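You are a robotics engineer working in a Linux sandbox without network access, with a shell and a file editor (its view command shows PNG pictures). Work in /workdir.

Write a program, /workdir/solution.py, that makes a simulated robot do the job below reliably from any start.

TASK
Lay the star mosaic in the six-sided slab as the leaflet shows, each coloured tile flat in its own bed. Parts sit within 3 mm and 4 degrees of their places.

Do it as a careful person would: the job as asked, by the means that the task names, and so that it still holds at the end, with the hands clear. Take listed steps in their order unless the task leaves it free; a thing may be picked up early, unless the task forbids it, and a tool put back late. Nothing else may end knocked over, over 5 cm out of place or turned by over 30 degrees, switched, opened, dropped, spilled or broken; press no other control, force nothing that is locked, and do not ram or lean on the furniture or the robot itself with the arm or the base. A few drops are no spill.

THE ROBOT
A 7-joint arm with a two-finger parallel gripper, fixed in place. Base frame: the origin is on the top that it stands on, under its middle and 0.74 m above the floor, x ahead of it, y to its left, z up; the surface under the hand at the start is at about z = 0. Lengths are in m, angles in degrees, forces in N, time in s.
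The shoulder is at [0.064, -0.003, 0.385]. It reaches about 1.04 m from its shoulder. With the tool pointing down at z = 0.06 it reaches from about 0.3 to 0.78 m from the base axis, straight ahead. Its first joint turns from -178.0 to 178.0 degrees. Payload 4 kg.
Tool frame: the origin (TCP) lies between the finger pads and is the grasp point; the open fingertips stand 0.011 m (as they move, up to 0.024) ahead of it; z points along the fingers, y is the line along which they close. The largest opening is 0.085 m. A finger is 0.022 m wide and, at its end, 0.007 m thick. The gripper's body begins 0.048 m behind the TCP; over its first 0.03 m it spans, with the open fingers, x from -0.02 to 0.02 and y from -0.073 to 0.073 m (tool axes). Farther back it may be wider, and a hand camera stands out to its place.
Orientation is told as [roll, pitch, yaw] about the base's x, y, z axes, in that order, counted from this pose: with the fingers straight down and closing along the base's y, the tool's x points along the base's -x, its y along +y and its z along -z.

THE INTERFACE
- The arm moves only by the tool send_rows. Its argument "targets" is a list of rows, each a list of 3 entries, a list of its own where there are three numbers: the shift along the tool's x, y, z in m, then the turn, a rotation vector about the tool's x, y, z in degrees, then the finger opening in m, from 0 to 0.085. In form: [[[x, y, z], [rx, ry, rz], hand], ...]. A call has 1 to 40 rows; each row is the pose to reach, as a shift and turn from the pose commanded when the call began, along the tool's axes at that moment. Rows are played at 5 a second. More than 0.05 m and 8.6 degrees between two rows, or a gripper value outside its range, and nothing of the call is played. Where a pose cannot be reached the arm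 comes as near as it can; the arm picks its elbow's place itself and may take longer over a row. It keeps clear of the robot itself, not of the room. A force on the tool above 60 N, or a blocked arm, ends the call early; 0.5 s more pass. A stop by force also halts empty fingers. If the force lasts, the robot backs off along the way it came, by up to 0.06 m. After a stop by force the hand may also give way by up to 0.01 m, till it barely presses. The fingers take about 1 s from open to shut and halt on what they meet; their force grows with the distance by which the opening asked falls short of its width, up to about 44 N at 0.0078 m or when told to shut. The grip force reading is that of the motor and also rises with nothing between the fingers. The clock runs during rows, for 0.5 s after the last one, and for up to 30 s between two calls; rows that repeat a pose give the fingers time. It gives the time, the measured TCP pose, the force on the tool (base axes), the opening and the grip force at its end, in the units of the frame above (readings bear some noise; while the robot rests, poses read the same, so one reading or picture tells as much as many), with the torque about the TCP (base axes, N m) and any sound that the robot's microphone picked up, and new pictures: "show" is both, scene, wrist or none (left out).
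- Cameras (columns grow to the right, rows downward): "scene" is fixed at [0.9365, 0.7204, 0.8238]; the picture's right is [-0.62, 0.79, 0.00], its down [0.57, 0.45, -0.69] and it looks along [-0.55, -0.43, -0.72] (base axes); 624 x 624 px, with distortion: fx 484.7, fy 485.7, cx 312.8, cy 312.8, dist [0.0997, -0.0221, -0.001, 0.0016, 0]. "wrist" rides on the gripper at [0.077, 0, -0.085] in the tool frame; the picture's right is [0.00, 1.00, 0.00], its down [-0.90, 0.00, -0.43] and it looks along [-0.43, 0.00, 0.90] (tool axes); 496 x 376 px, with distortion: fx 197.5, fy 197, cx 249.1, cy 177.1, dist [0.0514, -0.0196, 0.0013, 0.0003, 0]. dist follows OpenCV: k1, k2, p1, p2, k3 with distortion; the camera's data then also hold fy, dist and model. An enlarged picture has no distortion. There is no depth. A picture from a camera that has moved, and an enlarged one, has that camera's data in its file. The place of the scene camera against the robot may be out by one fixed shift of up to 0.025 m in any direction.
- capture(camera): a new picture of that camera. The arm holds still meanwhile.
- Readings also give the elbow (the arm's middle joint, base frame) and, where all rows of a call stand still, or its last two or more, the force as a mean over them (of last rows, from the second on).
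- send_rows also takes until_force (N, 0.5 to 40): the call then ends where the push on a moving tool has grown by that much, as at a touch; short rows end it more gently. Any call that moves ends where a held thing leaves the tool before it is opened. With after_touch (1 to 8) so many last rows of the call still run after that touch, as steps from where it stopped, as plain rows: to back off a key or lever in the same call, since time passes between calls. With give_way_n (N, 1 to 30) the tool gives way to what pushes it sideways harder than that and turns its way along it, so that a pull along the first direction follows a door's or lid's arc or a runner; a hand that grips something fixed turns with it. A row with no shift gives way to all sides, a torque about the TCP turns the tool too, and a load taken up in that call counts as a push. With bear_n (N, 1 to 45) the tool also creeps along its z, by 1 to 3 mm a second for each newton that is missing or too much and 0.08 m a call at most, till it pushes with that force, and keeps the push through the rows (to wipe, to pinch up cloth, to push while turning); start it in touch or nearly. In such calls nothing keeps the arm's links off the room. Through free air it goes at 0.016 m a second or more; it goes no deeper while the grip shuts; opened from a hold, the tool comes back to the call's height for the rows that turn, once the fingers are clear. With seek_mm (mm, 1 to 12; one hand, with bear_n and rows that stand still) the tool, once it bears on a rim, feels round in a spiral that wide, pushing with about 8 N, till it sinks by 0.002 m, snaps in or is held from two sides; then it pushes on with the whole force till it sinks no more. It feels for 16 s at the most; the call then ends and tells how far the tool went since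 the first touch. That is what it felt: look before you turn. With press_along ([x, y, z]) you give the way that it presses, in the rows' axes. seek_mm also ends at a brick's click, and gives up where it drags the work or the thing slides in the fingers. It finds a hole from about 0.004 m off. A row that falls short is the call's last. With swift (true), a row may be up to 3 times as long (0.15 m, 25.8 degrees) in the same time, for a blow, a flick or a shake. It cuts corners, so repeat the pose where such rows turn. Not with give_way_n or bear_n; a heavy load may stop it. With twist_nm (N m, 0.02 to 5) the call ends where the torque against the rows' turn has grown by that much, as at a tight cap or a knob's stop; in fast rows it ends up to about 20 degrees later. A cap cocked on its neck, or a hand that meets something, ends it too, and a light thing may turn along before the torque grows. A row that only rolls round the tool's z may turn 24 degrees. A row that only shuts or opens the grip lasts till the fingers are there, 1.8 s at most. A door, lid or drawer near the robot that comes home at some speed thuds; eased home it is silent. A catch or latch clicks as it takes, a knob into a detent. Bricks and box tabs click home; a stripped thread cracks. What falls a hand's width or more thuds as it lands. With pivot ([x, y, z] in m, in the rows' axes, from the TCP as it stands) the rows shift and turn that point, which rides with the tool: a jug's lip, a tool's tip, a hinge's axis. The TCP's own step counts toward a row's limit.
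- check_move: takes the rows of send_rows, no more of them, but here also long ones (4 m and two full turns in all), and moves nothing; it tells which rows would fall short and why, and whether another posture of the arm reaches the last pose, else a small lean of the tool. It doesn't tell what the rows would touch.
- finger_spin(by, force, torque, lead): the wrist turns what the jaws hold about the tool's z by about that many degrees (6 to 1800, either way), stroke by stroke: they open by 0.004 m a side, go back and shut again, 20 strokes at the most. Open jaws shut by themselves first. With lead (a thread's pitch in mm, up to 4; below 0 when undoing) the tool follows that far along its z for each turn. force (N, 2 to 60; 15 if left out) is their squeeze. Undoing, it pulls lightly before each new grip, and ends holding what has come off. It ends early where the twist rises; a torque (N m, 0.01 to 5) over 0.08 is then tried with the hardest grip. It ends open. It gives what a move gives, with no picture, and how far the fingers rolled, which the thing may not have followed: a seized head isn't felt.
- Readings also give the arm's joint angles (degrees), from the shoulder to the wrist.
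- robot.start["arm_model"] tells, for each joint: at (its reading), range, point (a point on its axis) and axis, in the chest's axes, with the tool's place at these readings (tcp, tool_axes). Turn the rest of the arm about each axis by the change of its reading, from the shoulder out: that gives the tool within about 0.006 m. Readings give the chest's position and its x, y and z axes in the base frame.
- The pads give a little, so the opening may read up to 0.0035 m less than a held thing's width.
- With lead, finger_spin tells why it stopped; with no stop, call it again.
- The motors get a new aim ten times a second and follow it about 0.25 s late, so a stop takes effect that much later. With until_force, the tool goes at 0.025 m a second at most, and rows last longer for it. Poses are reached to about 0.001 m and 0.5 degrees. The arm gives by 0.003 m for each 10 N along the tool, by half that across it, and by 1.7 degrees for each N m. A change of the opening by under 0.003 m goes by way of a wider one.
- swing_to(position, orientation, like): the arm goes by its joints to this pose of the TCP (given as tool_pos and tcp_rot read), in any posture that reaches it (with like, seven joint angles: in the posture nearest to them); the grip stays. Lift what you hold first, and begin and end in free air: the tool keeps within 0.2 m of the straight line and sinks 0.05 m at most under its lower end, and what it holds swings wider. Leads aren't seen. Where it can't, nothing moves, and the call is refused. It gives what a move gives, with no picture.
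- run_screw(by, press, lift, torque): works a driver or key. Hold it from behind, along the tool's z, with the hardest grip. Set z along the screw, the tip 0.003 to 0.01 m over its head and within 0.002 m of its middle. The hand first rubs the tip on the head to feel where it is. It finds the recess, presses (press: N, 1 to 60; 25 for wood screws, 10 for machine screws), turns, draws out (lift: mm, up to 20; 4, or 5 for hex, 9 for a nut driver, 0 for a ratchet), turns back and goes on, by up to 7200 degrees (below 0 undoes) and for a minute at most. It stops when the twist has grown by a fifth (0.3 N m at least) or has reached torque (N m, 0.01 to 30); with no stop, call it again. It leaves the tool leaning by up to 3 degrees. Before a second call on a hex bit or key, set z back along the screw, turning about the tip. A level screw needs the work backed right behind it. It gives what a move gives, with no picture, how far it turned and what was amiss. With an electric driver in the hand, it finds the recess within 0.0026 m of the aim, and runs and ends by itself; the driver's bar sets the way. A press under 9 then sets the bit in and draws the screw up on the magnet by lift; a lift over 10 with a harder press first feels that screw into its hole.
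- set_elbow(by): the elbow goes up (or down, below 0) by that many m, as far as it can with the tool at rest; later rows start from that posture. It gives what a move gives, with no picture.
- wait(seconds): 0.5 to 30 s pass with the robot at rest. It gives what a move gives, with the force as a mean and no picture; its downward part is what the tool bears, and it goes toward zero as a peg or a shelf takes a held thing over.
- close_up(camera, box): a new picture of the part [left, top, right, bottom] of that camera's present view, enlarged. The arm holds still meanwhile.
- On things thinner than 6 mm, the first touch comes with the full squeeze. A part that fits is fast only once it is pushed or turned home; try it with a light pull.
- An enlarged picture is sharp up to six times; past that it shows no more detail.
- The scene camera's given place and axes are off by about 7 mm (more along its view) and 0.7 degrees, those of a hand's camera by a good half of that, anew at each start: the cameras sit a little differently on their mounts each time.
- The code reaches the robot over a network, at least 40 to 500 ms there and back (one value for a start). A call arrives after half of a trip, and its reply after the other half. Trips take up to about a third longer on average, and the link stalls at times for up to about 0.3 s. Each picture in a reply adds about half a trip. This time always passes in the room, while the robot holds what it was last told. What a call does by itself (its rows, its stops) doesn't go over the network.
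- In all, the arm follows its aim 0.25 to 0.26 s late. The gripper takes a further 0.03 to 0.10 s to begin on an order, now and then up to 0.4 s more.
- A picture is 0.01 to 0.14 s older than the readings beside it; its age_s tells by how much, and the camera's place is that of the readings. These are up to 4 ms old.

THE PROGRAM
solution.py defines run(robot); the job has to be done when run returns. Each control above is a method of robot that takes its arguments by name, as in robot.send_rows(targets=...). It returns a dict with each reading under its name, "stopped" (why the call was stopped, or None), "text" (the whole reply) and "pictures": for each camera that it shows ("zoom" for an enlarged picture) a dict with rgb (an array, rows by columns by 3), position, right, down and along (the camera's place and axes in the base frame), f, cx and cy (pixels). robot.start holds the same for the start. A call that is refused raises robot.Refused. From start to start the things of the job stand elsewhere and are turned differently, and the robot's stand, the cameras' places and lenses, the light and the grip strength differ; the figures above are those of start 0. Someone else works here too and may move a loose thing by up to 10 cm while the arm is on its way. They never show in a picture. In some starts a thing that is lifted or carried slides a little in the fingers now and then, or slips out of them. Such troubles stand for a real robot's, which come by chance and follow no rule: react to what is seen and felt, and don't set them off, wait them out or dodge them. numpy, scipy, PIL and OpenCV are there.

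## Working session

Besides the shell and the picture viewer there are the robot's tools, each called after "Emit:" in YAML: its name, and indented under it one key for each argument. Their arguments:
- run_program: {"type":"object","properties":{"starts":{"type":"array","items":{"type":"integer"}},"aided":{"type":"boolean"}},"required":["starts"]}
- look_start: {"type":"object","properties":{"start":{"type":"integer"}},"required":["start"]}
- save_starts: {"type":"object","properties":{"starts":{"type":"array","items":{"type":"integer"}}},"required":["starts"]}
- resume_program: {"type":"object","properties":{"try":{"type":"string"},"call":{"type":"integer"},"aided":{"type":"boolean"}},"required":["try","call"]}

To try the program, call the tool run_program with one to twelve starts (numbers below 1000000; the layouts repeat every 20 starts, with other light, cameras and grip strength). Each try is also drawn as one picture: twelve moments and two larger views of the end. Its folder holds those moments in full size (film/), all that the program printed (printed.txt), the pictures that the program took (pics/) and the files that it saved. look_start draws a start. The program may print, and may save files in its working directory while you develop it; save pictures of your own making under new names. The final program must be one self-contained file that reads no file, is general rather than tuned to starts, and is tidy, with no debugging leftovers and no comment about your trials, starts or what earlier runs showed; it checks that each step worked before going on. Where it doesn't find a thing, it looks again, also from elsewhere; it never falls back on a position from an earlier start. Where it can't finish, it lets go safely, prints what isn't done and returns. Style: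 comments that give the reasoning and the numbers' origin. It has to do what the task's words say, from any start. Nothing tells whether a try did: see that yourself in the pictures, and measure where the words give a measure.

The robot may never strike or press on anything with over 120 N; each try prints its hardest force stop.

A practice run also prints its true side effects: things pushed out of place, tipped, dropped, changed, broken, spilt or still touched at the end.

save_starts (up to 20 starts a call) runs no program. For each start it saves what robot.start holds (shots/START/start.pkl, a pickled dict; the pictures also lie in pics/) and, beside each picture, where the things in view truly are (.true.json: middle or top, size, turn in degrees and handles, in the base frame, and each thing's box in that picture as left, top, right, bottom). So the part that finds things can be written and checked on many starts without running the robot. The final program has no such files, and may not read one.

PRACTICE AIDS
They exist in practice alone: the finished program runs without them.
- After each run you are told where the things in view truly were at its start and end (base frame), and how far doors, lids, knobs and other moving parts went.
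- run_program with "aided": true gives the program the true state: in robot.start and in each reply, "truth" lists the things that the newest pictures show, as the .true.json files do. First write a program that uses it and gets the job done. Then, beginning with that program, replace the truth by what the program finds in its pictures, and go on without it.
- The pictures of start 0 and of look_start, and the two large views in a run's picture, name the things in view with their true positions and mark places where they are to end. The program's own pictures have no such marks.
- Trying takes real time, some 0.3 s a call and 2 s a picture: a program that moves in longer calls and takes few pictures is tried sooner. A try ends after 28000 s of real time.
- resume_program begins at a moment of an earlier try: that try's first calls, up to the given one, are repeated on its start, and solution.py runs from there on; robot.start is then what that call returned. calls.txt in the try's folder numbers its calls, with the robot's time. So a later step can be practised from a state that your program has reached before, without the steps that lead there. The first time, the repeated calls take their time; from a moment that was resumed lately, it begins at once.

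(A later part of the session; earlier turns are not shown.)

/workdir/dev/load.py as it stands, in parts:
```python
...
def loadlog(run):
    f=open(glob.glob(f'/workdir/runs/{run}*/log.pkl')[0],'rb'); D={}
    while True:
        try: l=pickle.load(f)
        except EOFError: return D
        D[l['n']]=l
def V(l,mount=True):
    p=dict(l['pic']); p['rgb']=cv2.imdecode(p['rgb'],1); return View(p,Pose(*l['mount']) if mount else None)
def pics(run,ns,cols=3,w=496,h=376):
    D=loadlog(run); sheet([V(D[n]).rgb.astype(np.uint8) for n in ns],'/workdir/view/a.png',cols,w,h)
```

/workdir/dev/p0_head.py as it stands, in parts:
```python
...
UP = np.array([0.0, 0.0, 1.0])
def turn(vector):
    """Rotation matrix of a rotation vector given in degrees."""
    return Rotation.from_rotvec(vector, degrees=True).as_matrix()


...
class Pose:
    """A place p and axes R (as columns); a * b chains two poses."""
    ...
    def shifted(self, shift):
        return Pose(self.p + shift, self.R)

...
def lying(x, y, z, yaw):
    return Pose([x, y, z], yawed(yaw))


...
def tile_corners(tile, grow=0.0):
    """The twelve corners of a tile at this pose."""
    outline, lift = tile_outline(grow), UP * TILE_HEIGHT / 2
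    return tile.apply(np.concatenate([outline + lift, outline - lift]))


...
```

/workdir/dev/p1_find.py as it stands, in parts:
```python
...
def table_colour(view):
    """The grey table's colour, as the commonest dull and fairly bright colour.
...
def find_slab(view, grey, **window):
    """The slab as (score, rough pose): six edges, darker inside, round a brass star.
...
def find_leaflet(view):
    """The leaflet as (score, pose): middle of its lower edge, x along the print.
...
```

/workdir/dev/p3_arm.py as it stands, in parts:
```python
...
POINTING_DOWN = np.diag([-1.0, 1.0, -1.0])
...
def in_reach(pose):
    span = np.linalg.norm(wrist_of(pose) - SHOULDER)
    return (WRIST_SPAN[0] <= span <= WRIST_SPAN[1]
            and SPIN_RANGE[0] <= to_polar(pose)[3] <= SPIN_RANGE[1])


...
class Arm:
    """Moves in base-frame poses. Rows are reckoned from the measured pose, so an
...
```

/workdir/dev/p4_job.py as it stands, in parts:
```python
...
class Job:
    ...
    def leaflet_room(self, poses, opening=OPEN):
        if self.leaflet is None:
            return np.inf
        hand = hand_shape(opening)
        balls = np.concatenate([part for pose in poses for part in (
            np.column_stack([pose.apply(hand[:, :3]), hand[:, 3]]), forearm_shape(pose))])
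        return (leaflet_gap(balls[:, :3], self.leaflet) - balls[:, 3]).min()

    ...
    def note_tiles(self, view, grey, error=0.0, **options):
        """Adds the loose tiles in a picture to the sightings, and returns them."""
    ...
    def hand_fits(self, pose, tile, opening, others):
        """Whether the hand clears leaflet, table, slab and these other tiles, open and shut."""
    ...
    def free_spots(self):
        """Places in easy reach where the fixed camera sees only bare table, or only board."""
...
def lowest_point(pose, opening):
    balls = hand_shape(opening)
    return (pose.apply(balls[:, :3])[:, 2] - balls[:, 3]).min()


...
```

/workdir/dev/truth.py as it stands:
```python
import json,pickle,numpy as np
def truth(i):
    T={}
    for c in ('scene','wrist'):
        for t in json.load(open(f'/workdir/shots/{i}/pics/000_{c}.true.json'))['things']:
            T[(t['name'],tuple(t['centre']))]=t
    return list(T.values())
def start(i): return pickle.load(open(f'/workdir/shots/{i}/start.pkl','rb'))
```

```bash
cd /workdir && sed -n 278,298p dev/p4_job.py; cat dev/devtail.py dev/x_flip.py dev/load.py
```

```text
                 for other in others if flat_distance(other.p, tile.p) > 0.025]
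        return ((np.min([points[:, 2], *gaps], 0) - radii * 1.3).min() > 0.0005
                and self.leaflet_room([pose, backed_off(pose, LOOK_BACK)], opening) > 0.02)

    def grasps(self, tile, angle):
        """Ways to take the tile, best first.

        A direct grasp holds it just as the bed allows. Any other grips deep, for
        tiles at the edge of reach, which are set down nearer and taken again.
        """
        depth = 0.005 if self.finger_floor(angle) > MOSAIC_TOP else 0.008
        options = [(abs(pitch), side, pitch, depth + abs(pitch) * 1e-4, True)
                   for side in (60, 120) for pitch in range(-20, 21, 5)]
        options += [(40 + abs(pitch) / 2 + 25 * (side == 0) + 2000 * (0.01 - deep), side, pitch, deep, False)
                    for side in (60, 120, 0) for pitch in range(-60, 61, 10) for deep in (0.01, 0.006, 0.003)]
        ranked = []
        for cost, side, pitch, deep, direct in options:
            grip = grip_on(side, pitch, deep)
            if direct and not self.release_poses(angle, grip.inverse()):
                continue
            for flip in (0, 180):


# ---- development logging
import pickle, time as _time, traceback
_out = open('out.txt', 'w', buffering=1); _depth = [0]; _job = [None]; _truth = {}; _npic = [0]; _pics = []
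def _log(*a): _out.write('  ' * _depth[0] + ' '.join(map(str, a)) + '\n')
def _f(x):
    if isinstance(x, Pose): return '<%.1f %.1f %.1f y%.1f t%.1f>' % (*(x.p * 1000), x.yaw, x.tilt)
    if isinstance(x, (float, np.floating)): return '%.3f' % x
    if isinstance(x, np.ndarray): return str(x.round(3))
    if isinstance(x, (tuple, list)): return '(' + ','.join(map(_f, x[:4])) + ')'
    if isinstance(x, (str, int, bool, np.bool_)) or x is None: return str(x)
    return '.'
def _near(p):
    T = [t for t in _truth.get('now') or [] if t['name'].endswith(('tile', 'slab'))]
    if not T: return ''
    t = min(T, key=lambda t: np.linalg.norm(np.array(t['centre']) - p.p))
    return '[err %s y%.1f tilt%s %s]' % (((p.p - t['centre']) * 1000).round(1), wrap(p.yaw - t['yaw'], 60), t['tilt'], t['name'][:6])
def _wrap(owner, name, before=False, args=True, extra=None):
    fn = getattr(owner, name) if owner else globals()[name]
    def w(*a, **k):
        if before: _log(name, *([_f(x) for x in a[1:]] if args else []), '@%.0f' % _job[0].arm.reply['time'])
        _depth[0] += 1
        try: r = fn(*a, **k)
        finally: _depth[0] -= 1
        _log('=' if before else name, *([_f(x) for x in a[1:]] if args and not before else []), '->', _f(r), extra(a, r) if extra else '')
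        return r
    if owner: setattr(owner, name, w)
    else: globals()[name] = w
for n in 'survey calibrate fill take close_on lay set_down seated square_up find_slab_again'.split(): _wrap(Job, n, True)
_wrap(Job, 'go', args=False, extra=lambda a, r: '%s j%s sunk%.2f' % (to_polar(a[1]).round(2).tolist(), np.round(a[0].arm.reply['joint angles']).astype(int).tolist(), sum(elbow_circle(a[0].arm.pose)[:2])[2] - a[0].arm.reply['elbow'][2]))
_wrap(Job, 'measure_held', args=False, extra=lambda a, r: _f(a[0].held))
_wrap(Job, 'note_tiles', args=False, extra=lambda a, r: '#%d n=%d' % (_npic[0], len(r)))
_f0 = _f
def _f(x): return '%s%.2f(%.0f,%.0f)' % (x.colour[0], x.score, *x.pose.p[:2] * 1000) if isinstance(x, Sighting) else _f0(x)
_wrap(TileFit, 'best', args=False, extra=lambda a, r: '#%d ' % _npic[0] + _near(r[1]))
_wrap(None, 'fit_slab', args=False, extra=lambda a, r: '#%d ' % _npic[0] + _near(r[1]))
_wrap(None, 'calibrate', args=False, extra=lambda a, r: '%s %s' % (Rotation.from_matrix(r[1].R).as_rotvec(degrees=True).round(2), _near(r[2])))
_wrap(None, 'find_leaflet', args=False); _wrap(None, 'find_slab', args=False)
_fit = TileFit.fit
def _fit2(self, *a, **k):
    r = _fit(self, *a, **k)
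    if self.floor > 0:
        bed = min((bed_pose(_job[0].slab, x) for x in range(0, 360, 30)), key=lambda b: flat_distance(b.p, r[1].p))
        _log('seatfit %.2f' % r[0], _f(bed.inverse() * r[1]), '#%d' % _npic[0], _near(r[1]))
    return r
TileFit.fit = _fit2
_wrap(Arm, 'feel', args=False, extra=lambda a, r: 'err %s F%s' % (((a[0].pose.p - a[1].p) * 1000).round(1), a[0].reply['force']))
_wrap(Arm, 'grip', extra=lambda a, r: a[0].gap)
class _Robot:
    def __init__(self, r): self.r, self.start, self.Refused = r, r.start, r.Refused
    def __getattr__(self, n):
        def call(**k):
            r = getattr(self.r, n)(**k)
            if r.get('pictures'):
                _npic[0] += 1; _truth['now'] = r.get('truth'); j = _job[0]
                pic = dict(list(r['pictures'].values())[0]); pic['rgb'] = cv2.imencode('.png', np.asarray(pic['rgb'], np.uint8))[1]
                pickle.dump(dict(n=_npic[0], pic=pic, truth=r.get('truth'), tool=(j.arm.pose.p, j.arm.pose.R), gap=j.arm.gap, mount=(j.eyes.mount.p, j.eyes.mount.R), grey=j.eyes.grey, laid=dict(j.laid), slab=j.slab and (j.slab.p, j.slab.R), held=j.held and (j.held.p, j.held.R)), _pk); _pk.flush()
            if n == 'set_elbow': _log('ELBOW', k, np.round(r['joint angles']).astype(int), r['time'] - _job[0].arm.reply['time'])
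            if r.get('stopped'): _log('STOPPED', r['stopped'][:70], r.get('force'))
            if n == 'check_move' and 'short' in r['text']: _log('CHECK', r['text'][:140].replace('\n', ' '))
            elif n == 'send_rows':
                for line in r['text'].split('\n'):
                    if any(w in line for w in ('sound', 'short', 'heard')): _log('NOTE', line[:160])
            return r
        return call
_pk = open('log.pkl', 'wb')
_init = Job.__init__
def _init2(self, r): _job[0] = self; _init(self, r)
Job.__init__ = _init2
_run = run
def run(robot):
    t0 = _time.time(); c0 = _time.process_time()
    try: _run(_Robot(robot))
    except Exception: _log(traceback.format_exc()); print(traceback.format_exc()[-900:])
    print('sim time %.0f real %.0f cpu %.0f pictures %d' % (_job[0].arm.reply['time'], _time.time() - t0, _time.process_time() - c0, _npic[0]))


def _work(self):
    for colour in ('white', 'teal', 'yellow', 'red', 'blue'):
        self.sightings = [s._replace(score=s.score - 3 * abs(flat_distance(s.pose.p, AXIS) - 0.42)) for s in self.sightings]
        gen = self.candidates(colour); up = True
        for k in range(2):
            tile = next(gen, None)
            if tile is None: break
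            T = [t for t in _truth['now'] if t['name'] == colour + ' tile']
            up = not T or min(T, key=lambda t: flat_distance(t['centre'], tile.p))['tilt'] < 90
            _log('#### %s %d' % (colour, k)); self.eyes.zoom(tile.p, 0.045); _log('TOP', colour, _npic[0], _near(tile))
            for pitch, n in ((0, 2), (-40, 2)):
                opts = [tile * lying(0, 0, 0, f) * grip_on(s, pitch, 0.011) for s in (60, 120) for f in (0, 180)]
                opts = [g for g in opts if in_reach(g) and self.hand_fits(g, tile, 0.056, [])]
                opts.sort(key=lambda g: abs(to_polar(g)[3] - self.arm.spin)); g = None
                for o in opts:
                    if n and self.go(backed_off(o, 0.03), 0.056, straight(backed_off(o, 0.03), o)):
                        g = o; n -= 1
                        fit = TileFit(self.eyes.zoom(tile.p, 0.045), colour, self.eyes.grey, face_up=up)
                        _log('NEAR' if pitch == 0 else 'SIDE', colour, _npic[0])
                        if pitch == 0: q, tile = fit.best([tile], (0.007, 0.015))
            if g is None: _log('no grasp'); break
            if not self.close_on(tile, Grasp(g, 60, False)): break
            self.set_down(True)
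            self.sightings.append(Sighting(3.0, colour, lying(*self.arm.pose.p[:2], 0.009, 0)))
        tile = next(gen, None); _log('END', tile and _near(tile)); self.sightings.append(Sighting(0.1, colour, tile))
Job.work = _work
import sys,time,pickle,glob; sys.path.insert(0,'/workdir/dev')
from truth import *; from sheet import sheet
for f in ('p0_head','p1_find','p2_fit','p3_arm','p4_job'): exec(open(f'/workdir/dev/{f}.py').read())
np.set_printoptions(suppress=True,linewidth=200)
def draw(view,marks,pose):
    im=view.rgb.astype(np.uint8).copy()
    for m in marks:
        for p,q,w in zip(view.project(pose.apply(m.points)),m.found,m.weights):
            if abs(p).max()<2000:
                cv2.circle(im,tuple((p*16).astype(int)),20,(0,255,0) if w>0.2 else (255,0,255),-1,cv2.LINE_AA,4)
                if abs(q).max()<2000: cv2.line(im,tuple((p*16).astype(int)),tuple((q*16).astype(int)),(255,0,0),1,cv2.LINE_AA,4)
    return im
def calib_log(L,n=None):
    W=[l for l in L if l['tag']=='wide']
    V=[View(l['pic']) for l in L if l['tag']=='slab'][:n]
    g=table_colour(View(W[0]['pic'])) if W else table_colour(V[0])
    ts=[t for l in L for t in (l['truth'] or []) if 'slab' in t['name']][0]; c=np.array(ts['centre'])
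    S=[]
    for v in V:
        sc,s=find_slab(v,g,low=c-0.2,high=c+0.2); s=lying(*s.p,ts['yaw']+wrap(s.yaw-ts['yaw'],60)); q,s=fit_slab(v,g,s,0.008,freedom=[9,9,9,.3,.3,9]); S.append(s)
    q,mount,slab=calibrate(V,g,S)
    return V,g,q,mount,slab,ts
def loadlog(run):
    f=open(glob.glob(f'/workdir/runs/{run}*/log.pkl')[0],'rb'); D={}
    while True:
        try: l=pickle.load(f)
        except EOFError: return D
        D[l['n']]=l
def V(l,mount=True):
    p=dict(l['pic']); p['rgb']=cv2.imdecode(p['rgb'],1); return View(p,Pose(*l['mount']) if mount else None)
def pics(run,ns,cols=3,w=496,h=376):
    D=loadlog(run); sheet([V(D[n]).rgb.astype(np.uint8) for n in ns],'/workdir/view/a.png',cols,w,h)
```

```bash
cd /workdir && for s in 3 7 12; do echo ==== $s; ls runs/009_start$s; wc -l runs/009_start$s/out.txt; grep -n -E "####|TOP|NEAR|SIDE|END|ELBOW|STOP|stop|left the" runs/009_start$s/out.txt | cut -c1-200 | head -70; done
```

```text
==== 3
calls.txt
film
film.png
log.pkl
out.txt
pics
printed.txt
solution.py
224 runs/009_start3/out.txt
30:#### white 0
31:TOP white 10 [err [ 1.7 -1.2  2. ] y0.0 tilt0 white ]
33:NEAR white 11
36:NEAR white 12
39:SIDE white 13
41:SIDE white 14
52:END [err [ 0.7 -1.2 -6. ] y-3.0 tilt0 white ]
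55:#### teal 0
56:TOP teal 17 [err [ 1.7 -0.2  2. ] y1.0 tilt0 teal t]
58:NEAR teal 18
61:NEAR teal 19
66:END [err [-0.3 -1.2  2. ] y0.0 tilt0 teal t]
69:#### yellow 0
70:TOP yellow 22 [err [-1.3 -0.2 -6. ] y-1.0 tilt0 yellow]
72:NEAR yellow 23
75:NEAR yellow 24
78:SIDE yellow 25
84:    ELBOW {'by': 0.05424880148679123} [ 25  60 -11 106 -56  37 -29] 3.5
86:    STOPPED stopped in row 9: the force on the tool changed by as much as was aske [0.2, 0.0, 1.2]
90:  ELBOW {'by': 0.08208190758549383} [-54  77  -7  94 -34  73 168] 2.5
93:#### yellow 1
94:TOP yellow 28 [err [ 1.5 -0.4 -6. ] y-6.0 tilt180 yellow]
96:NEAR yellow 29
99:NEAR yellow 30
102:SIDE yellow 31
103:  ELBOW {'by': 0.03258328613994976} [ -7  64  16  89 -18  70   8] 2.0999999999999943
105:SIDE yellow 32
113:    STOPPED stopped in row 9: the force on the tool changed by as much as was aske [-0.6, 0.0, 0.6]
119:END [err [ 0.6 -0.1 -6. ] y-6.0 tilt180 yellow]
122:#### red 0
123:TOP red 36 [err [ 1.6 -1.1  2. ] y-2.0 tilt0 red ti]
125:SIDE red 37
127:SIDE red 38
137:    STOPPED stopped in row 9: the force on the tool changed by as much as was aske [-0.3, 0.0, 0.3]
141:  ELBOW {'by': 0.051231729207139365} [-76  80 -12  84 -24  79 161] 1.9000000000000057
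144:#### red 1
145:TOP red 41 [err [ 1.1 -1.1 -6. ] y1.0 tilt180 red ti]
147:NEAR red 42
150:NEAR red 43
153:SIDE red 44
155:SIDE red 45
163:    ELBOW {'by': 0.03336767876499358} [-52  60  16 103 -41  62  -1] 2.3999999999999773
165:    STOPPED stopped in row 9: the force on the tool changed by as much as was aske [-1.0, 0.3, 0.0]
169:  ELBOW {'by': 0.06387741633130473} [-77  77  -7  93 -40  73 168] 2.299999999999983
172:END [err [-0.7 -0.4 -6. ] y4.0 tilt0 red ti]
175:#### blue 0
176:TOP blue 49 [err [ 0.6 -2.1 -6. ] y-4.0 tilt0 blue t]
178:NEAR blue 50
181:NEAR blue 51
184:SIDE blue 52
186:SIDE blue 53
193:    STOPPED stopped in row 9: the force on the tool changed by as much as was aske [0.7, 0.9, 0.4]
199:#### blue 1
200:TOP blue 56 [err [ 3.2 -0.4 -4. ] y-2.0 tilt11 blue t]
202:NEAR blue 57
205:NEAR blue 58
208:SIDE blue 59
210:SIDE blue 60
217:    STOPPED stopped in row 9: the force on the tool changed by as much as was aske [-0.4, -0.1, -1.2]
223:END [err [ 2.  -0.5  2. ] y-2.0 tilt0 blue t]
==== 7
calls.txt
film
film.png
log.pkl
out.txt
pics
printed.txt
solution.py
71 runs/009_start7/out.txt
30:#### white 0
31:TOP white 10 [err [ 0.3 -0.   2. ] y-1.0 tilt0 white ]
33:NEAR white 11
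36:NEAR white 12
39:SIDE white 13
41:SIDE white 14
49:    STOPPED stopped in row 9: the held thing left the tool; the commanded pose is  [0.4, -0.3, -0.6]
==== 12
calls.txt
film
film.png
log.pkl
out.txt
pics
printed.txt
solution.py
119 runs/009_start12/out.txt
14:      ELBOW {'by': 0.030535950993537564} [ 61  25  33 128 -24  33 -64] 2.099999999999998
31:#### white 0
32:TOP white 10 [err [-0.5 -0.4 -6. ] y1.0 tilt0 white ]
34:NEAR white 11
37:NEAR white 12
40:SIDE white 13
42:SIDE white 14
48:    STOPPED stopped in row 9: the force on the tool changed by as much as was aske [-0.1, -0.8, 1.3]
54:#### white 1
55:TOP white 17 [err [ 0.7  1.6 -6. ] y1.0 tilt0 white ]
57:NEAR white 18
60:NEAR white 19
63:SIDE white 20
65:SIDE white 21
73:    STOPPED stopped in row 10: the force on the tool changed by as much as was ask [0.0, 0.0, 0.8]
79:END [err [ 2.4  0.4 -6. ] y1.0 tilt0 white ]
82:#### teal 0
83:TOP teal 25 [err [ 1.5  0.6 -6. ] y-1.0 tilt0 teal t]
85:NEAR teal 26
88:NEAR teal 27
91:SIDE teal 28
97:    STOPPED stopped in row 16: the held thing left the tool; the commanded pose is [-0.7, 0.4, 0.6]
```

```bash
cd /workdir && sed -n 30,120p runs/009_start3/out.txt | cut -c1-220; echo; sed -n 30,72p runs/009_start7/out.txt | cut -c1-220; echo; sed -n 30,120p runs/009_start12/out.txt | cut -c1-220
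```

```text
#### white 0
TOP white 10 [err [ 1.7 -1.2  2. ] y0.0 tilt0 white ]
go -> True [2.95, 0.48, 0.06, -72.95, 0.0, 0.0] j[-14, 57, -28, 99, 43, 35, 71] sunk0.02
NEAR white 11
best -> (0.273,<538.5 22.1 15.0 y59.8 t0.0>) #11 [err [-17.5  80.1   8. ] y-26.2 tilt0 white ]
go -> True [2.95, 0.48, 0.06, -132.95, 0.0, 0.0] j[-7, 53, -15, 99, 23, 31, 27] sunk0.01
NEAR white 12
best -> (0.000,<533.9 18.6 7.0 y62.6 t0.0>) #12 [err [-22.1  76.6   0. ] y-23.4 tilt0 white ]
go -> True [3.79, 0.5, 0.05, -151.19, -19.27, 35.05] j[12, 79, 1, 45, 13, 94, 18] sunk0.00
SIDE white 13
go -> True [5.45, 0.47, 0.05, -92.85, -39.95, 1.99] j[28, 65, 1, 88, 43, 56, 31] sunk0.00
SIDE white 14
close_on <533.9 18.6 7.0 y62.6 t0.0> (<533.6 25.8 27.4 y92.6 t40.0>,60,False) @67
  feel -> True err [ 1.1 -1.3  0.5] F[-0.7, -0.8, 0.1]
  feel -> True err [1.1 0.5 1.1] F[0.5, -1.0, 0.2]
  feel -> True err [-1.2 -0.1 -0.3] F[0.3, 0.0, 0.6]
  feel -> True err [ 0.2 -0.  -0.3] F[-0.4, -0.1, 0.8]
  grip 0.000 -> None 0.0
  grip 0.056 -> None 0.056
= -> False 
go -> True [48.13, 0.6, 0.14, -85.19, 0.0, 0.0] j[33, 59, -33, 69, 32, 60, 75] sunk0.03
note_tiles -> (t1.50(524,542),w1.48(402,494),y1.43(286,408),r1.25(510,436)) #15 n=4
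END [err [ 0.7 -1.2 -6. ] y-3.0 tilt0 white ]
go -> True [43.08, 0.71, 0.14, -83.64, 0.0, 0.0] j[38, 76, -31, 25, 31, 82, 89] sunk0.01
note_tiles -> (r1.44(516,440),t1.44(528,544)) #16 n=2
#### teal 0
TOP teal 17 [err [ 1.7 -0.2  2. ] y1.0 tilt0 teal t]
go -> True [49.3, 0.72, 0.06, -69.3, 0.0, 0.0] j[44, 83, -32, 24, 32, 76, 103] sunk0.01
NEAR teal 18
best -> (0.987,<526.6 543.7 7.0 y8.3 t0.0>) #18 [err [ 0.6 -0.3 -0. ] y-0.7 tilt0 teal t]
go -> True [49.3, 0.72, 0.06, -189.3, 0.0, 0.0] j[46, 82, -21, 24, 21, 76, -14] sunk0.01
NEAR teal 19
best -> (1.000,<526.9 543.2 7.0 y8.7 t0.0>) #19 [err [ 0.9 -0.8 -0. ] y-0.3 tilt0 teal t]
no grasp
go -> True [64.61, 0.19, 0.14, -293.92, 4.05, 9.14] j[58, 29, -2, 144, -7, 17, -103] sunk0.00
note_tiles -> (t1.38(180,96)) #20 n=1
END [err [-0.3 -1.2  2. ] y0.0 tilt0 teal t]
go -> True [68.9, 0.51, 0.14, -302.62, 0.0, 0.0] j[69, 45, 2, 93, -2, 43, -120] sunk-0.00
note_tiles -> (w1.48(406,496),y1.40(282,414),b1.15(314,600)) #21 n=3
#### yellow 0
TOP yellow 22 [err [-1.3 -0.2 -6. ] y-1.0 tilt0 yellow]
go -> True [61.82, 0.47, 0.06, -291.82, 0.0, 0.0] j[63, 52, 1, 102, -1, 26, -112] sunk-0.00
NEAR yellow 23
best -> (0.973,<284.0 412.8 15.0 y101.2 t0.0>) #23 [err [ 1.  -1.2  0. ] y0.2 tilt0 yellow]
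go -> True [61.82, 0.47, 0.06, -171.82, 0.0, 0.0] j[44, 55, -27, 101, 42, 34, -28] sunk0.02
NEAR yellow 24
best -> (0.993,<284.2 413.1 15.0 y100.9 t0.0>) #24 [err [ 1.2 -0.9 -0. ] y-0.1 tilt0 yellow]
go -> True [58.43, 0.46, 0.06, -287.57, 38.13, -12.07] j[8, 68, -38, 104, -9, 23, -68] sunk0.05
SIDE yellow 25
close_on <284.2 413.1 15.0 y100.9 t0.0> (<288.9 407.7 35.4 y-49.1 t40.0>,60,False) @118
  feel -> True err [ 0.2 -0.8 -0.5] F[-0.5, -0.5, -0.8]
  grip 0.000 -> None 0.0385
= -> True 
set_down True @124
    ELBOW {'by': 0.05424880148679123} [ 25  60 -11 106 -56  37 -29] 3.5
  go -> True [-9.74, 0.31, 0.07, -80.26, 68.99, 11.84] j[-76, 88, -42, 94, 3, 64, 134] sunk0.08
    STOPPED stopped in row 9: the force on the tool changed by as much as was aske [0.2, 0.0, 1.2]
  feel -> False err [ 1.1 -0.5  5. ] F[0.2, 0.0, 1.2]
  grip 0.069 -> None 0.069
= -> None 
  ELBOW {'by': 0.08208190758549383} [-54  77  -7  94 -34  73 168] 2.5
go -> True [-23.87, 0.33, 0.14, -66.39, 0.0, 0.0] j[-19, 31, 7, 129, -11, 21, 124] sunk-0.00
note_tiles -> (r1.50(210,-21),y1.46(356,-51),y1.45(458,-179),w1.15(556,-61)) #27 n=5
#### yellow 1
TOP yellow 28 [err [ 1.5 -0.4 -6. ] y-6.0 tilt180 yellow]
go -> True [-9.83, 0.3, 0.06, -80.17, 0.0, 0.0] j[-10, 46, 0, 134, -15, 0, 116] sunk0.00
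NEAR yellow 29
best -> (0.956,<356.1 -52.0 15.0 y125.1 t0.0>) #29 [err [ 1.1 -1.   0. ] y-0.9 tilt180 yellow]
go -> True [-9.83, 0.3, 0.06, -200.17, 0.0, 0.0] j[-5, 45, 6, 135, -78, 4, 57] sunk0.00
NEAR yellow 30
best -> (0.993,<355.5 -51.8 15.0 y126.0 t0.0>) #30 [err [ 0.5 -0.8 -0. ] y0.0 tilt180 yellow]
go -> True [-11.08, 0.33, 0.06, -192.9, 8.93, 38.99] j[3, 68, 34, 90, -32, 76, 21] sunk0.03
SIDE yellow 31
  ELBOW {'by': 0.03258328613994976} [ -7  64  16  89 -18  70   8] 2.0999999999999943
go -> True [-14.69, 0.31, 0.06, -249.29, 37.41, 14.15] j[-30, 59, 17, 110, -48, 58, 2] sunk0.01
SIDE yellow 32
close_on <355.5 -51.8 15.0 y126.0 t0.0> (<356.3 -59.0 35.4 y-84.0 t40.0>,60,False) @164
  feel -> True err [-0.2  1.5 -0.8] F[0.2, 0.2, -0.5]
  feel -> True err [ 0.5 -1.4  0.2] F[-0.6, -0.2, -0.1]
  feel -> True err [0.6 0.4 0.1] F[0.1, -0.6, -0.3]
  grip 0.000 -> None 0.0385
= -> True 
set_down True @172
    STOPPED stopped in row 9: the force on the tool changed by as much as was aske [-0.6, 0.0, 0.6]
  feel -> False err [-0.6  1.5 35.3] F[-0.6, 0.0, 0.6]
  grip 0.046 -> None 0.0473
= -> None 
go -> True [0.18, 0.29, 0.14, -263.85, 0.0, 0.0] j[23, 32, 31, 135, -43, 23, -39] sunk0.01
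note_tiles -> (r1.50(208,-22),y1.49(358,-70),t1.40(188,90),b1.25(444,42)) #34 n=5
END [err [ 0.6 -0.1 -6. ] y-6.0 tilt180 yellow]
go -> True [15.49, 0.19, 0.14, -294.01, 4.07, 9.14] j[35, 32, 34, 145, -48, 26, -56] sunk0.01

#### white 0
TOP white 10 [err [ 0.3 -0.   2. ] y-1.0 tilt0 white ]
go -> True [-59.76, 0.36, 0.06, -80.24, 0.0, 0.0] j[-66, 47, -8, 123, 32, 12, 69] sunk0.00
NEAR white 11
best -> (1.000,<241.6 -310.8 7.0 y70.5 t0.0>) #11 [err [0.6 0.2 0. ] y-0.5 tilt0 white ]
go -> True [-59.76, 0.36, 0.06, -200.24, 0.0, 0.0] j[-56, 46, 6, 124, -23, 12, 2] sunk-0.00
NEAR white 12
best -> (1.000,<241.3 -310.4 7.0 y70.6 t0.0>) #12 [err [0.3 0.6 0. ] y-0.4 tilt0 white ]
go -> True [-61.04, 0.38, 0.05, -198.31, 12.57, 37.97] j[-69, 68, -3, 75, -6, 76, -9] sunk0.00
SIDE white 13
go -> True [-63.81, 0.37, 0.05, -255.55, 38.73, 9.98] j[-90, 61, -2, 102, -37, 51, -18] sunk0.00
SIDE white 14
close_on <241.3 -310.4 7.0 y70.6 t0.0> (<235.8 -315.1 27.4 y-139.4 t40.0>,60,False) @63
  feel -> True err [ 0.3  1.5 -0.3] F[0.9, -0.9, 0.2]
  feel -> True err [ 0.3 -0.2  0.8] F[0.2, 0.1, -0.3]
  feel -> True err [-0.  -0.3 -0.3] F[-0.3, 0.9, -0.6]
  grip 0.000 -> None 0.0384
= -> True 
set_down True @69
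    STOPPED stopped in row 9: the held thing left the tool; the commanded pose is  [0.4, -0.3, -0.6]
  go -> False [-36.42, 0.34, 0.07, -53.58, 56.33, 41.56] j[-92, 62, -14, 96, -22, 60, 11] sunk0.01
Traceback (most recent call last):
  File "solution.py", line 1561, in run
    try: _run(_Robot(robot))
         ~~~~^^^^^^^^^^^^^^^
  File "solution.py", line 1480, in run
    job.work()
    ~~~~~~~~^^
  File "solution.py", line 1588, in _work
    self.set_down(True)
    ~~~~~~~~~~~~~^^^^^^
  File "solution.py", line 1511, in w
    try: r = fn(*a, **k)
             ~~^^^^^^^^^
  File "solution.py", line 1366, in set_down
    and self.hand_fits(pose, pose * self.held, 0.06, others)]
                             ~~~~~^~~~~~~~~~~
  File "solution.py", line 78, in __mul__
    return Pose(self.p + self.R @ other.p, self.R @ other.R)
                                  ^^^^^^^
AttributeError: 'NoneType' object has no attribute 'p'


note_tiles -> (w1.49(358,-28),t1.49(210,-44)) #9 n=2
#### white 0
TOP white 10 [err [-0.5 -0.4 -6. ] y1.0 tilt0 white ]
go -> True [-5.44, 0.3, 0.06, -94.56, 0.0, 0.0] j[-6, 45, -1, 134, 36, 1, 50] sunk-0.00
NEAR white 11
best -> (0.978,<360.1 -28.0 15.0 y109.4 t0.0>) #11 [err [1.1 0.  0. ] y0.4 tilt0 white ]
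go -> True [-5.44, 0.3, 0.06, -34.56, 0.0, 0.0] j[-6, 46, 0, 134, 69, 0, 77] sunk-0.00
NEAR white 12
best -> (0.980,<360.0 -28.0 15.0 y109.6 t0.0>) #12 [err [ 1. -0.  0.] y0.6 tilt0 white ]
go -> True [-0.37, 0.3, 0.06, -100.04, -39.39, 6.98] j[38, 58, 12, 116, 33, 38, 18] sunk0.00
SIDE white 13
go -> True [-8.03, 0.32, 0.06, -212.38, 21.42, 33.78] j[-15, 62, 8, 94, -22, 66, -2] sunk0.00
SIDE white 14
close_on <360.0 -28.0 15.0 y109.6 t0.0> (<365.5 -32.7 35.4 y-40.4 t40.0>,60,False) @63
  feel -> True err [-1.1 -0.1  0.3] F[0.0, 0.3, -0.1]
  grip 0.000 -> None 0.0386
= -> True 
set_down True @68
    STOPPED stopped in row 9: the force on the tool changed by as much as was aske [-0.1, -0.8, 1.3]
  feel -> False err [ 0.2  0.5 36.1] F[-0.1, -0.8, 1.3]
  grip 0.047 -> None 0.0464
= -> None 
go -> True [1.27, 0.26, 0.15, -221.6, 0.0, 0.0] j[11, 27, 13, 140, -24, 15, -16] sunk0.00
note_tiles -> (w1.49(375,-39),t1.48(213,-45),r1.41(473,87),b1.09(221,-201)) #16 n=4
#### white 1
TOP white 17 [err [ 0.7  1.6 -6. ] y1.0 tilt0 white ]
go -> True [-7.14, 0.32, 0.06, -212.86, 0.0, 0.0] j[-5, 45, 2, 132, -25, 3, -8] sunk-0.00
NEAR white 18
best -> (1.000,<374.4 -41.5 15.0 y109.8 t0.0>) #18 [err [ 0.4 -0.5  0. ] y0.8 tilt0 white ]
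go -> True [-7.14, 0.32, 0.06, -272.86, 0.0, 0.0] j[-3, 45, 6, 132, -55, 5, -38] sunk-0.00
NEAR white 19
best -> (1.000,<374.5 -41.4 15.0 y109.4 t0.0>) #19 [err [ 0.5 -0.4  0. ] y0.4 tilt0 white ]
go -> True [-12.3, 0.32, 0.06, -268.35, 39.98, 1.15] j[-47, 58, -3, 118, -50, 41, -7] sunk0.00
SIDE white 20
go -> True [-9.95, 0.34, 0.06, -210.7, 20.42, 34.39] j[-20, 63, 1, 89, -14, 67, -9] sunk0.00
SIDE white 21
close_on <374.5 -41.4 15.0 y109.4 t0.0> (<379.9 -46.1 35.4 y-40.6 t40.0>,60,False) @86
  feel -> True err [0.9 0.5 1. ] F[0.7, -0.6, -0.8]
  feel -> True err [ 0.5 -0.6 -0.8] F[-0.6, 0.0, -0.4]
  feel -> True err [-0.4  0.4  0. ] F[0.0, 0.7, -0.6]
  grip 0.000 -> None 0.0385
= -> True 
set_down True @93
    STOPPED stopped in row 10: the force on the tool changed by as much as was ask [0.0, 0.0, 0.8]
  feel -> False err [ 0.1  0.8 35.9] F[0.0, 0.0, 0.8]
  grip 0.046 -> None 0.0464
= -> None 
go -> True [-1.47, 0.28, 0.15, -219.17, 0.0, 0.0] j[4, 27, 8, 137, -13, 17, -25] sunk-0.00
note_tiles -> (w1.50(390,-53),r1.43(474,87),t1.32(216,-49),b1.20(212,-209)) #23 n=4
END [err [ 2.4  0.4 -6. ] y1.0 tilt0 white ]
go -> True [52.32, 0.46, 0.15, -225.44, 0.0, 0.0] j[55, 40, 4, 104, -4, 36, -42] sunk0.00
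note_tiles -> (t1.42(423,373),w1.18(387,577)) #24 n=2
#### teal 0
TOP teal 25 [err [ 1.5  0.6 -6. ] y-1.0 tilt0 teal t]
go -> True [45.71, 0.52, 0.06, -175.71, 0.0, 0.0] j[41, 55, -8, 90, 11, 36, -4] sunk0.00
NEAR teal 26
best -> (1.000,<422.9 371.9 15.0 y80.9 t0.0>) #26 [err [ 0.9 -0.1 -0. ] y-0.1 tilt0 teal t]
go -> True [45.71, 0.52, 0.06, -295.71, 0.0, 0.0] j[58, 56, 21, 92, -29, 37, -92] sunk0.01
NEAR teal 27
best -> (0.993,<422.5 371.3 15.0 y81.5 t0.0>) #27 [err [ 0.5 -0.7 -0. ] y0.5 tilt0 teal t]
go -> True [42.96, 0.51, 0.06, -291.46, 37.23, -14.63] j[9, 63, -17, 99, -50, 33, -40] sunk0.01
SIDE teal 28
close_on <422.5 371.3 15.0 y81.5 t0.0> (<425.2 364.6 35.4 y-68.5 t40.0>,60,False) @115
  feel -> True err [ 0.5 -0.1  0.2] F[-0.7, 0.5, -0.5]
  grip 0.000 -> None 0.0384
= -> True 
set_down True @120
    STOPPED stopped in row 16: the held thing left the tool; the commanded pose is [-0.7, 0.4, 0.6]
  go -> False [51.82, 0.52, 0.07, -111.82, 64.98, -26.02] j[-10, 80, -48, 94, -13, 33, 46] sunk0.09
Traceback (most recent call last):
  File "solution.py", line 1561, in run
    try: _run(_Robot(robot))
         ~~~~^^^^^^^^^^^^^^^
  File "solution.py", line 1480, in run
    job.work()
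    ~~~~~~~~^^
  File "solution.py", line 1588, in _work
    self.set_down(True)
    ~~~~~~~~~~~~~^^^^^^
  File "solution.py", line 1511, in w
    try: r = fn(*a, **k)
             ~~^^^^^^^^^
  File "solution.py", line 1366, in set_down
    and self.hand_fits(pose, pose * self.held, 0.06, others)]
                             ~~~~~^~~~~~~~~~~
  File "solution.py", line 78, in __mul__
    return Pose(self.p + self.R @ other.p, self.R @ other.R)
                                  ^^^^^^^
AttributeError: 'NoneType' object has no attribute 'p'
```

```bash
cd /workdir && cat > /tmp/a.py <<'E'
exec(open('/workdir/dev/load.py').read())
pics('009_start3',[22,23,24,25,28,29,30,31,36,37,41,44],4,400,320)
E
python /tmp/a.py
```

```text
(no output)
```

View /workdir/view/a.png

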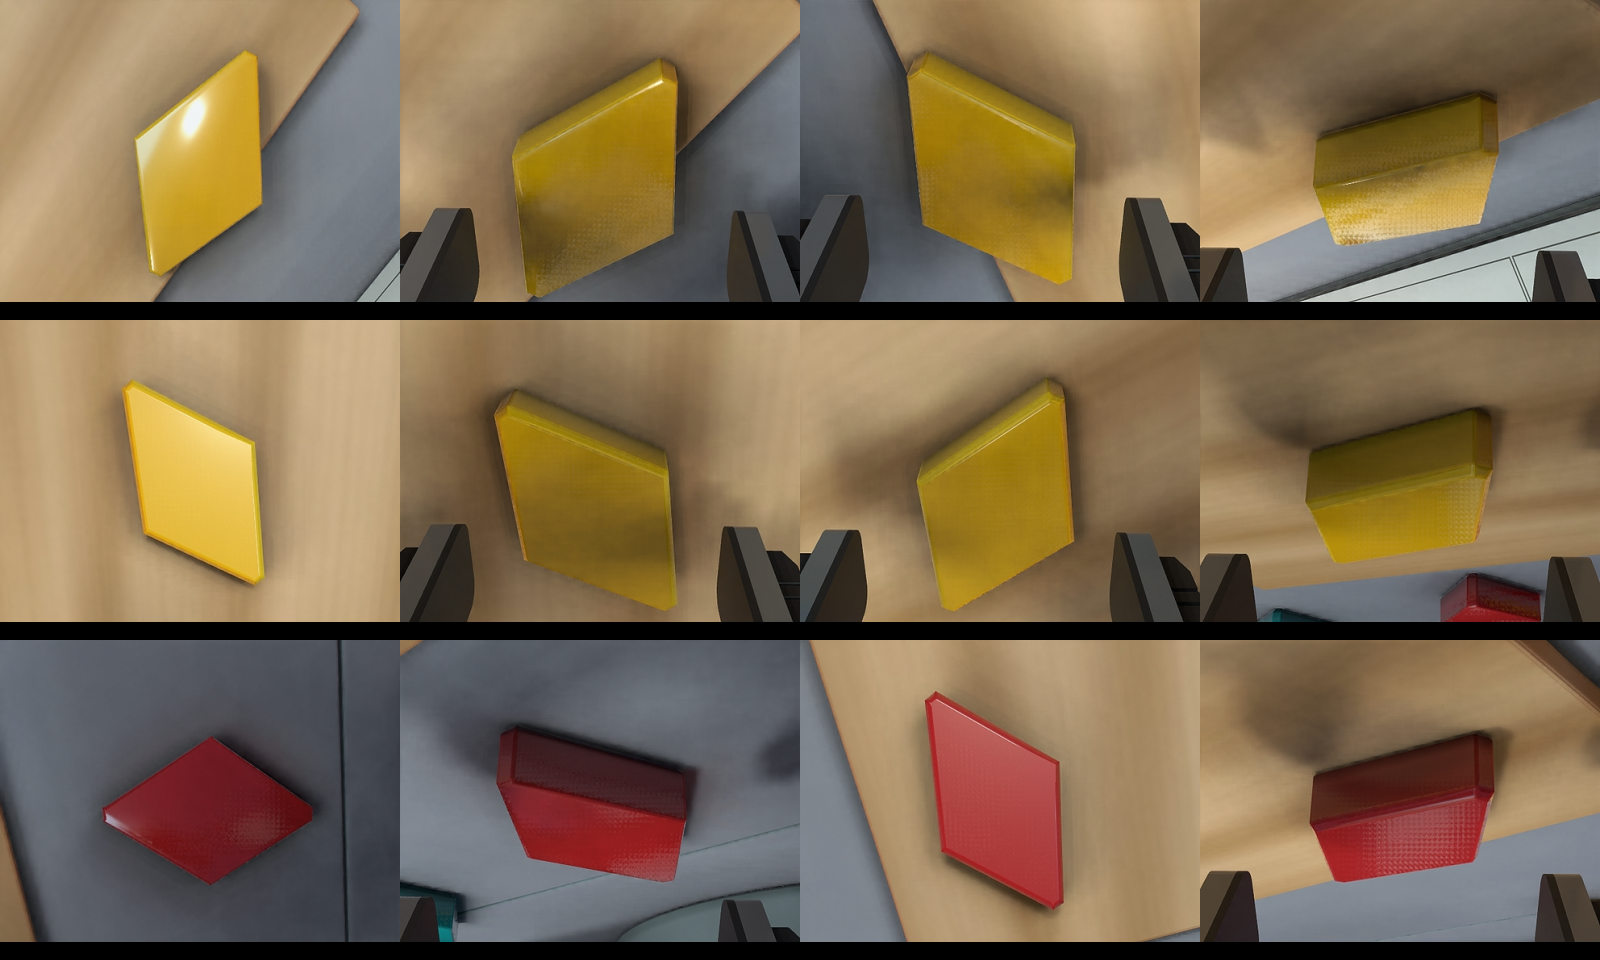

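```bash
cd /workdir && sed -n 120,225p runs/009_start3/out.txt | grep -v "^go\|^NEAR\|^SIDE\|^best" | cut -c1-200
```

```text
note_tiles -> (t1.49(184,92),r1.49(206,-22),y1.28(360,-76)) #35 n=3
#### red 0
TOP red 36 [err [ 1.6 -1.1  2. ] y-2.0 tilt0 red ti]
close_on <205.6 -22.1 9.0 y170.0 t0.0> (<212.4 -19.6 29.4 y20.0 t40.0>,60,False) @191
  feel -> True err [ 2.8  2.  -0.5] F[0.4, -0.7, 0.4]
  feel -> True err [1.  0.6 0.3] F[1.1, 0.3, -1.0]
  feel -> True err [-0.8  0.9 -0.1] F[0.5, 0.1, 0.3]
  feel -> True err [-0.8 -0.1  1. ] F[-0.4, 0.5, 0.1]
  grip 0.000 -> None 0.0386
= -> True 
set_down True @200
  go -> True [-36.81, 0.32, 0.07, -68.19, 64.99, 26.0] j[-90, 86, -36, 83, -2, 75, 141] sunk0.05
    STOPPED stopped in row 9: the force on the tool changed by as much as was aske [-0.3, 0.0, 0.3]
  feel -> False err [-0.   1.3  3.2] F[-0.3, 0.0, 0.3]
  grip 0.069 -> None 0.0692
= -> None 
  ELBOW {'by': 0.051231729207139365} [-76  80 -12  84 -24  79 161] 1.9000000000000057
note_tiles -> (r1.49(314,-187),y1.36(142,-165),y1.23(462,-183)) #40 n=3
#### red 1
TOP red 41 [err [ 1.1 -1.1 -6. ] y1.0 tilt180 red ti]
close_on <313.6 -187.1 15.0 y109.6 t0.0> (<312.3 -194.2 35.4 y-100.4 t40.0>,60,False) @232
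  feel -> True err [ 2.  -0.9  0.3] F[-0.9, -0.2, 0.0]
  feel -> True err [1.1 0.3 0.2] F[-1.3, -0.4, -0.1]
  feel -> True err [-0.2 -0.5 -0.5] F[0.4, 0.0, 1.0]
  grip 0.000 -> None 0.0384
= -> True 
set_down True @240
    ELBOW {'by': 0.03336767876499358} [-52  60  16 103 -41  62  -1] 2.3999999999999773
  go -> True [-32.88, 0.35, 0.07, -87.12, 69.91, 3.51] j[-95, 85, -37, 92, -10, 61, 140] sunk0.06
    STOPPED stopped in row 9: the force on the tool changed by as much as was aske [-1.0, 0.3, 0.0]
  feel -> False err [-1.1 -0.5  4.5] F[-1.0, 0.3, 0.0]
  grip 0.068 -> None 0.0689
= -> None 
  ELBOW {'by': 0.06387741633130473} [-77  77  -7  93 -40  73 168] 2.299999999999983
note_tiles -> (r1.37(350,-183),y1.22(142,-165)) #47 n=2
END [err [-0.7 -0.4 -6. ] y4.0 tilt0 red ti]
note_tiles -> (y1.50(358,-70),w1.47(556,-58),b1.38(440,36)) #48 n=3
#### blue 0
TOP blue 49 [err [ 0.6 -2.1 -6. ] y-4.0 tilt0 blue t]
close_on <440.0 36.9 15.0 y23.2 t0.0> (<444.3 42.7 35.4 y53.2 t40.0>,60,False) @279
  feel -> True err [ 1.   0.7 -0.9] F[0.2, -0.1, 0.2]
  feel -> True err [ 0.2 -0.5 -0.2] F[0.1, 0.0, 1.1]
  grip 0.000 -> None 0.0384
= -> True 
set_down True @286
    STOPPED stopped in row 9: the force on the tool changed by as much as was aske [0.7, 0.9, 0.4]
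  feel -> False err [ 1.2  0.6 36. ] F[0.7, 0.9, 0.4]
  grip 0.046 -> None 0.0459
= -> None 
note_tiles -> (y1.50(357,-68),w1.48(555,-58),b1.39(455,52)) #55 n=3
#### blue 1
TOP blue 56 [err [ 3.2 -0.4 -4. ] y-2.0 tilt11 blue t]
close_on <452.9 50.8 12.8 y21.2 t8.0> (<460.1 56.8 32.2 y56.2 t46.2>,60,False) @308
  feel -> True err [ 0.6  0.6 -1.2] F[-0.2, 0.3, 0.3]
  feel -> True err [ 0.5 -0.3  0.1] F[1.1, -0.1, 0.6]
  grip 0.000 -> None 0.039
= -> True 
set_down True @315
    STOPPED stopped in row 9: the force on the tool changed by as much as was aske [-0.4, -0.1, -1.2]
  feel -> False err [ 0.3 -0.9 31.9] F[-0.4, -0.1, -1.2]
  grip 0.047 -> None 0.0471
= -> None 
note_tiles -> (y1.50(357,-68),w1.48(555,-58),b1.40(471,66)) #62 n=3
END [err [ 2.  -0.5  2. ] y-2.0 tilt0 blue t]
```

View /workdir/runs/009_start12/film.png

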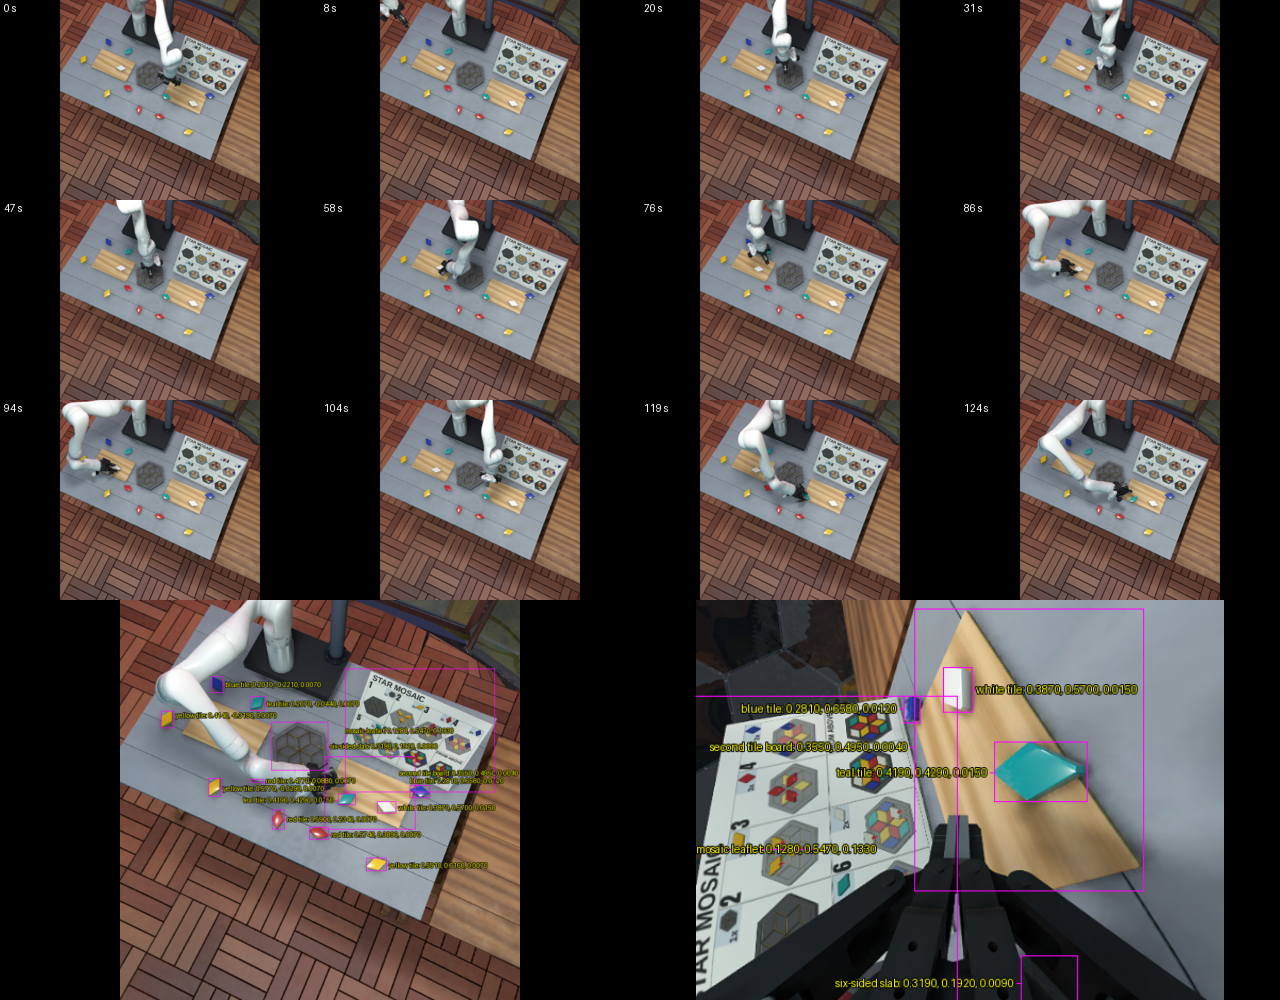

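```bash
cd /workdir && cat >> dev/load.py <<'E'

class _O: pass
def mock(D, n, scenes=(1,)):
    """A Job without robot, in the state of picture n."""
    l=D[n]; j=Job.__new__(Job); a=Arm.__new__(Arm); j.arm=a; a.pose=Pose(*l['tool']); a.reply={'opening':l['gap']}
    j.slab=Pose(*l['slab']); j.held=l['held'] and Pose(*l['held']); j.laid=l['laid']; j.sightings=[]; j.failed=[]
    S=[V(D[k],False) for k in scenes]
    j.scene_error=find_slab(S[0],table_colour(S[0]))[1].p-j.slab.p
    j.leaflet=find_leaflet(S[0])[1].shifted(-j.scene_error)
    for s in S: j.note_tiles(s,table_colour(s),j.scene_error)
    j.eyes=_O(); j.eyes.scene=lambda: V(l,False); j.eyes.grey=l['grey']
    return j
E
cat > /tmp/a.py <<'E'
exec(open('/workdir/dev/load.py').read())
for run,ns in (('009_start12',(15,22)),('009_start3',(33,54,61))):
    D=loadlog(run)
    for n in ns:
        j=mock(D,n); sp=j.free_spots(); print(run,n,len(j.sightings),np.round(sp,2).tolist(), j.leaflet.p.round(2), j.slab.p.round(2))
        stance = Pose([0, 0, 0], POINTING_DOWN @ turn([0, 70, 0])) * Pose(-j.held.p)
        stance = stance.shifted(-tile_corners(stance * j.held)[:, 2].min() * UP)
        print(stance.p, lowest_point(stance,0.06))
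        for s in sp:
            P=[lying(*s,y)*stance for y in range(0,360,15)]
            print('  ',sum(in_reach(p) for p in P),sum(in_reach(p) and j.leaflet_room([p])>0.04 for p in P),sum(j.hand_fits(p,p*j.held,0.06,[x.pose for x in j.sightings]) for p in P), sum(j.hand_fits(p,p*j.held,0.06,[]) for p in P))
E
python /tmp/a.py
```

```text
009_start12 15 16 [[0.51, -0.09, 0.0], [0.55, -0.17, 0.0], [0.57, 0.07, 0.0], [0.61, -0.11, 0.0], [0.49, -0.23, 0.0]] [0.22 0.53 0.  ] [0.32 0.19 0.  ]
[0.0217967  0.         0.03078888] 0.004545126644602614
   16 11 0 0
   14 11 0 0
   14 7 0 0
   13 10 0 0
   15 12 0 0
009_start12 22 16 [[0.51, -0.09, 0.0], [0.57, -0.15, 0.0], [0.57, 0.07, 0.0], [0.51, -0.25, 0.0], [0.55, 0.15, 0.0]] [0.22 0.53 0.  ] [0.32 0.19 0.  ]
[0.0218084  0.         0.03111333] 0.004869582322111227
   16 11 0 0
   14 11 0 0
   14 7 0 0
   15 15 0 0
   15 7 0 0
009_start3 33 12 [[0.54, -0.17, 0.0], [0.5, -0.27, 0.0], [0.62, -0.11, 0.0], [0.62, -0.01, 0.0], [0.58, -0.25, 0.0]] [0.2  0.56 0.  ] [0.42 0.21 0.  ]
[0.02154702 0.         0.03127231] 0.00502855881019993
   14 11 0 0
   15 15 0 0
   13 10 0 0
   13 9 0 0
   12 12 0 0
009_start3 54 12 [[0.58, 0.11, 0.0], [0.62, -0.01, 0.0], [0.62, 0.19, 0.0], [0.62, -0.11, 0.0], [0.54, -0.15, 0.0]] [0.2  0.56 0.  ] [0.42 0.21 0.  ]
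[0.02220189 0.         0.03160964] 0.005365893768008688
   14 7 0 0
   13 9 0 0
   12 5 0 0
   13 10 0 0
   15 11 0 0
009_start3 61 12 [[0.6, 0.09, 0.0], [0.62, -0.01, 0.0], [0.62, 0.17, 0.0], [0.62, -0.11, 0.0], [0.54, -0.15, 0.0]] [0.2  0.56 0.  ] [0.42 0.21 0.  ]
[0.02171559 0.         0.03142942] 0.005185668390046354
   14 8 0 0
   13 9 0 0
   13 7 0 0
   13 10 0 0
   15 11 0 0
```

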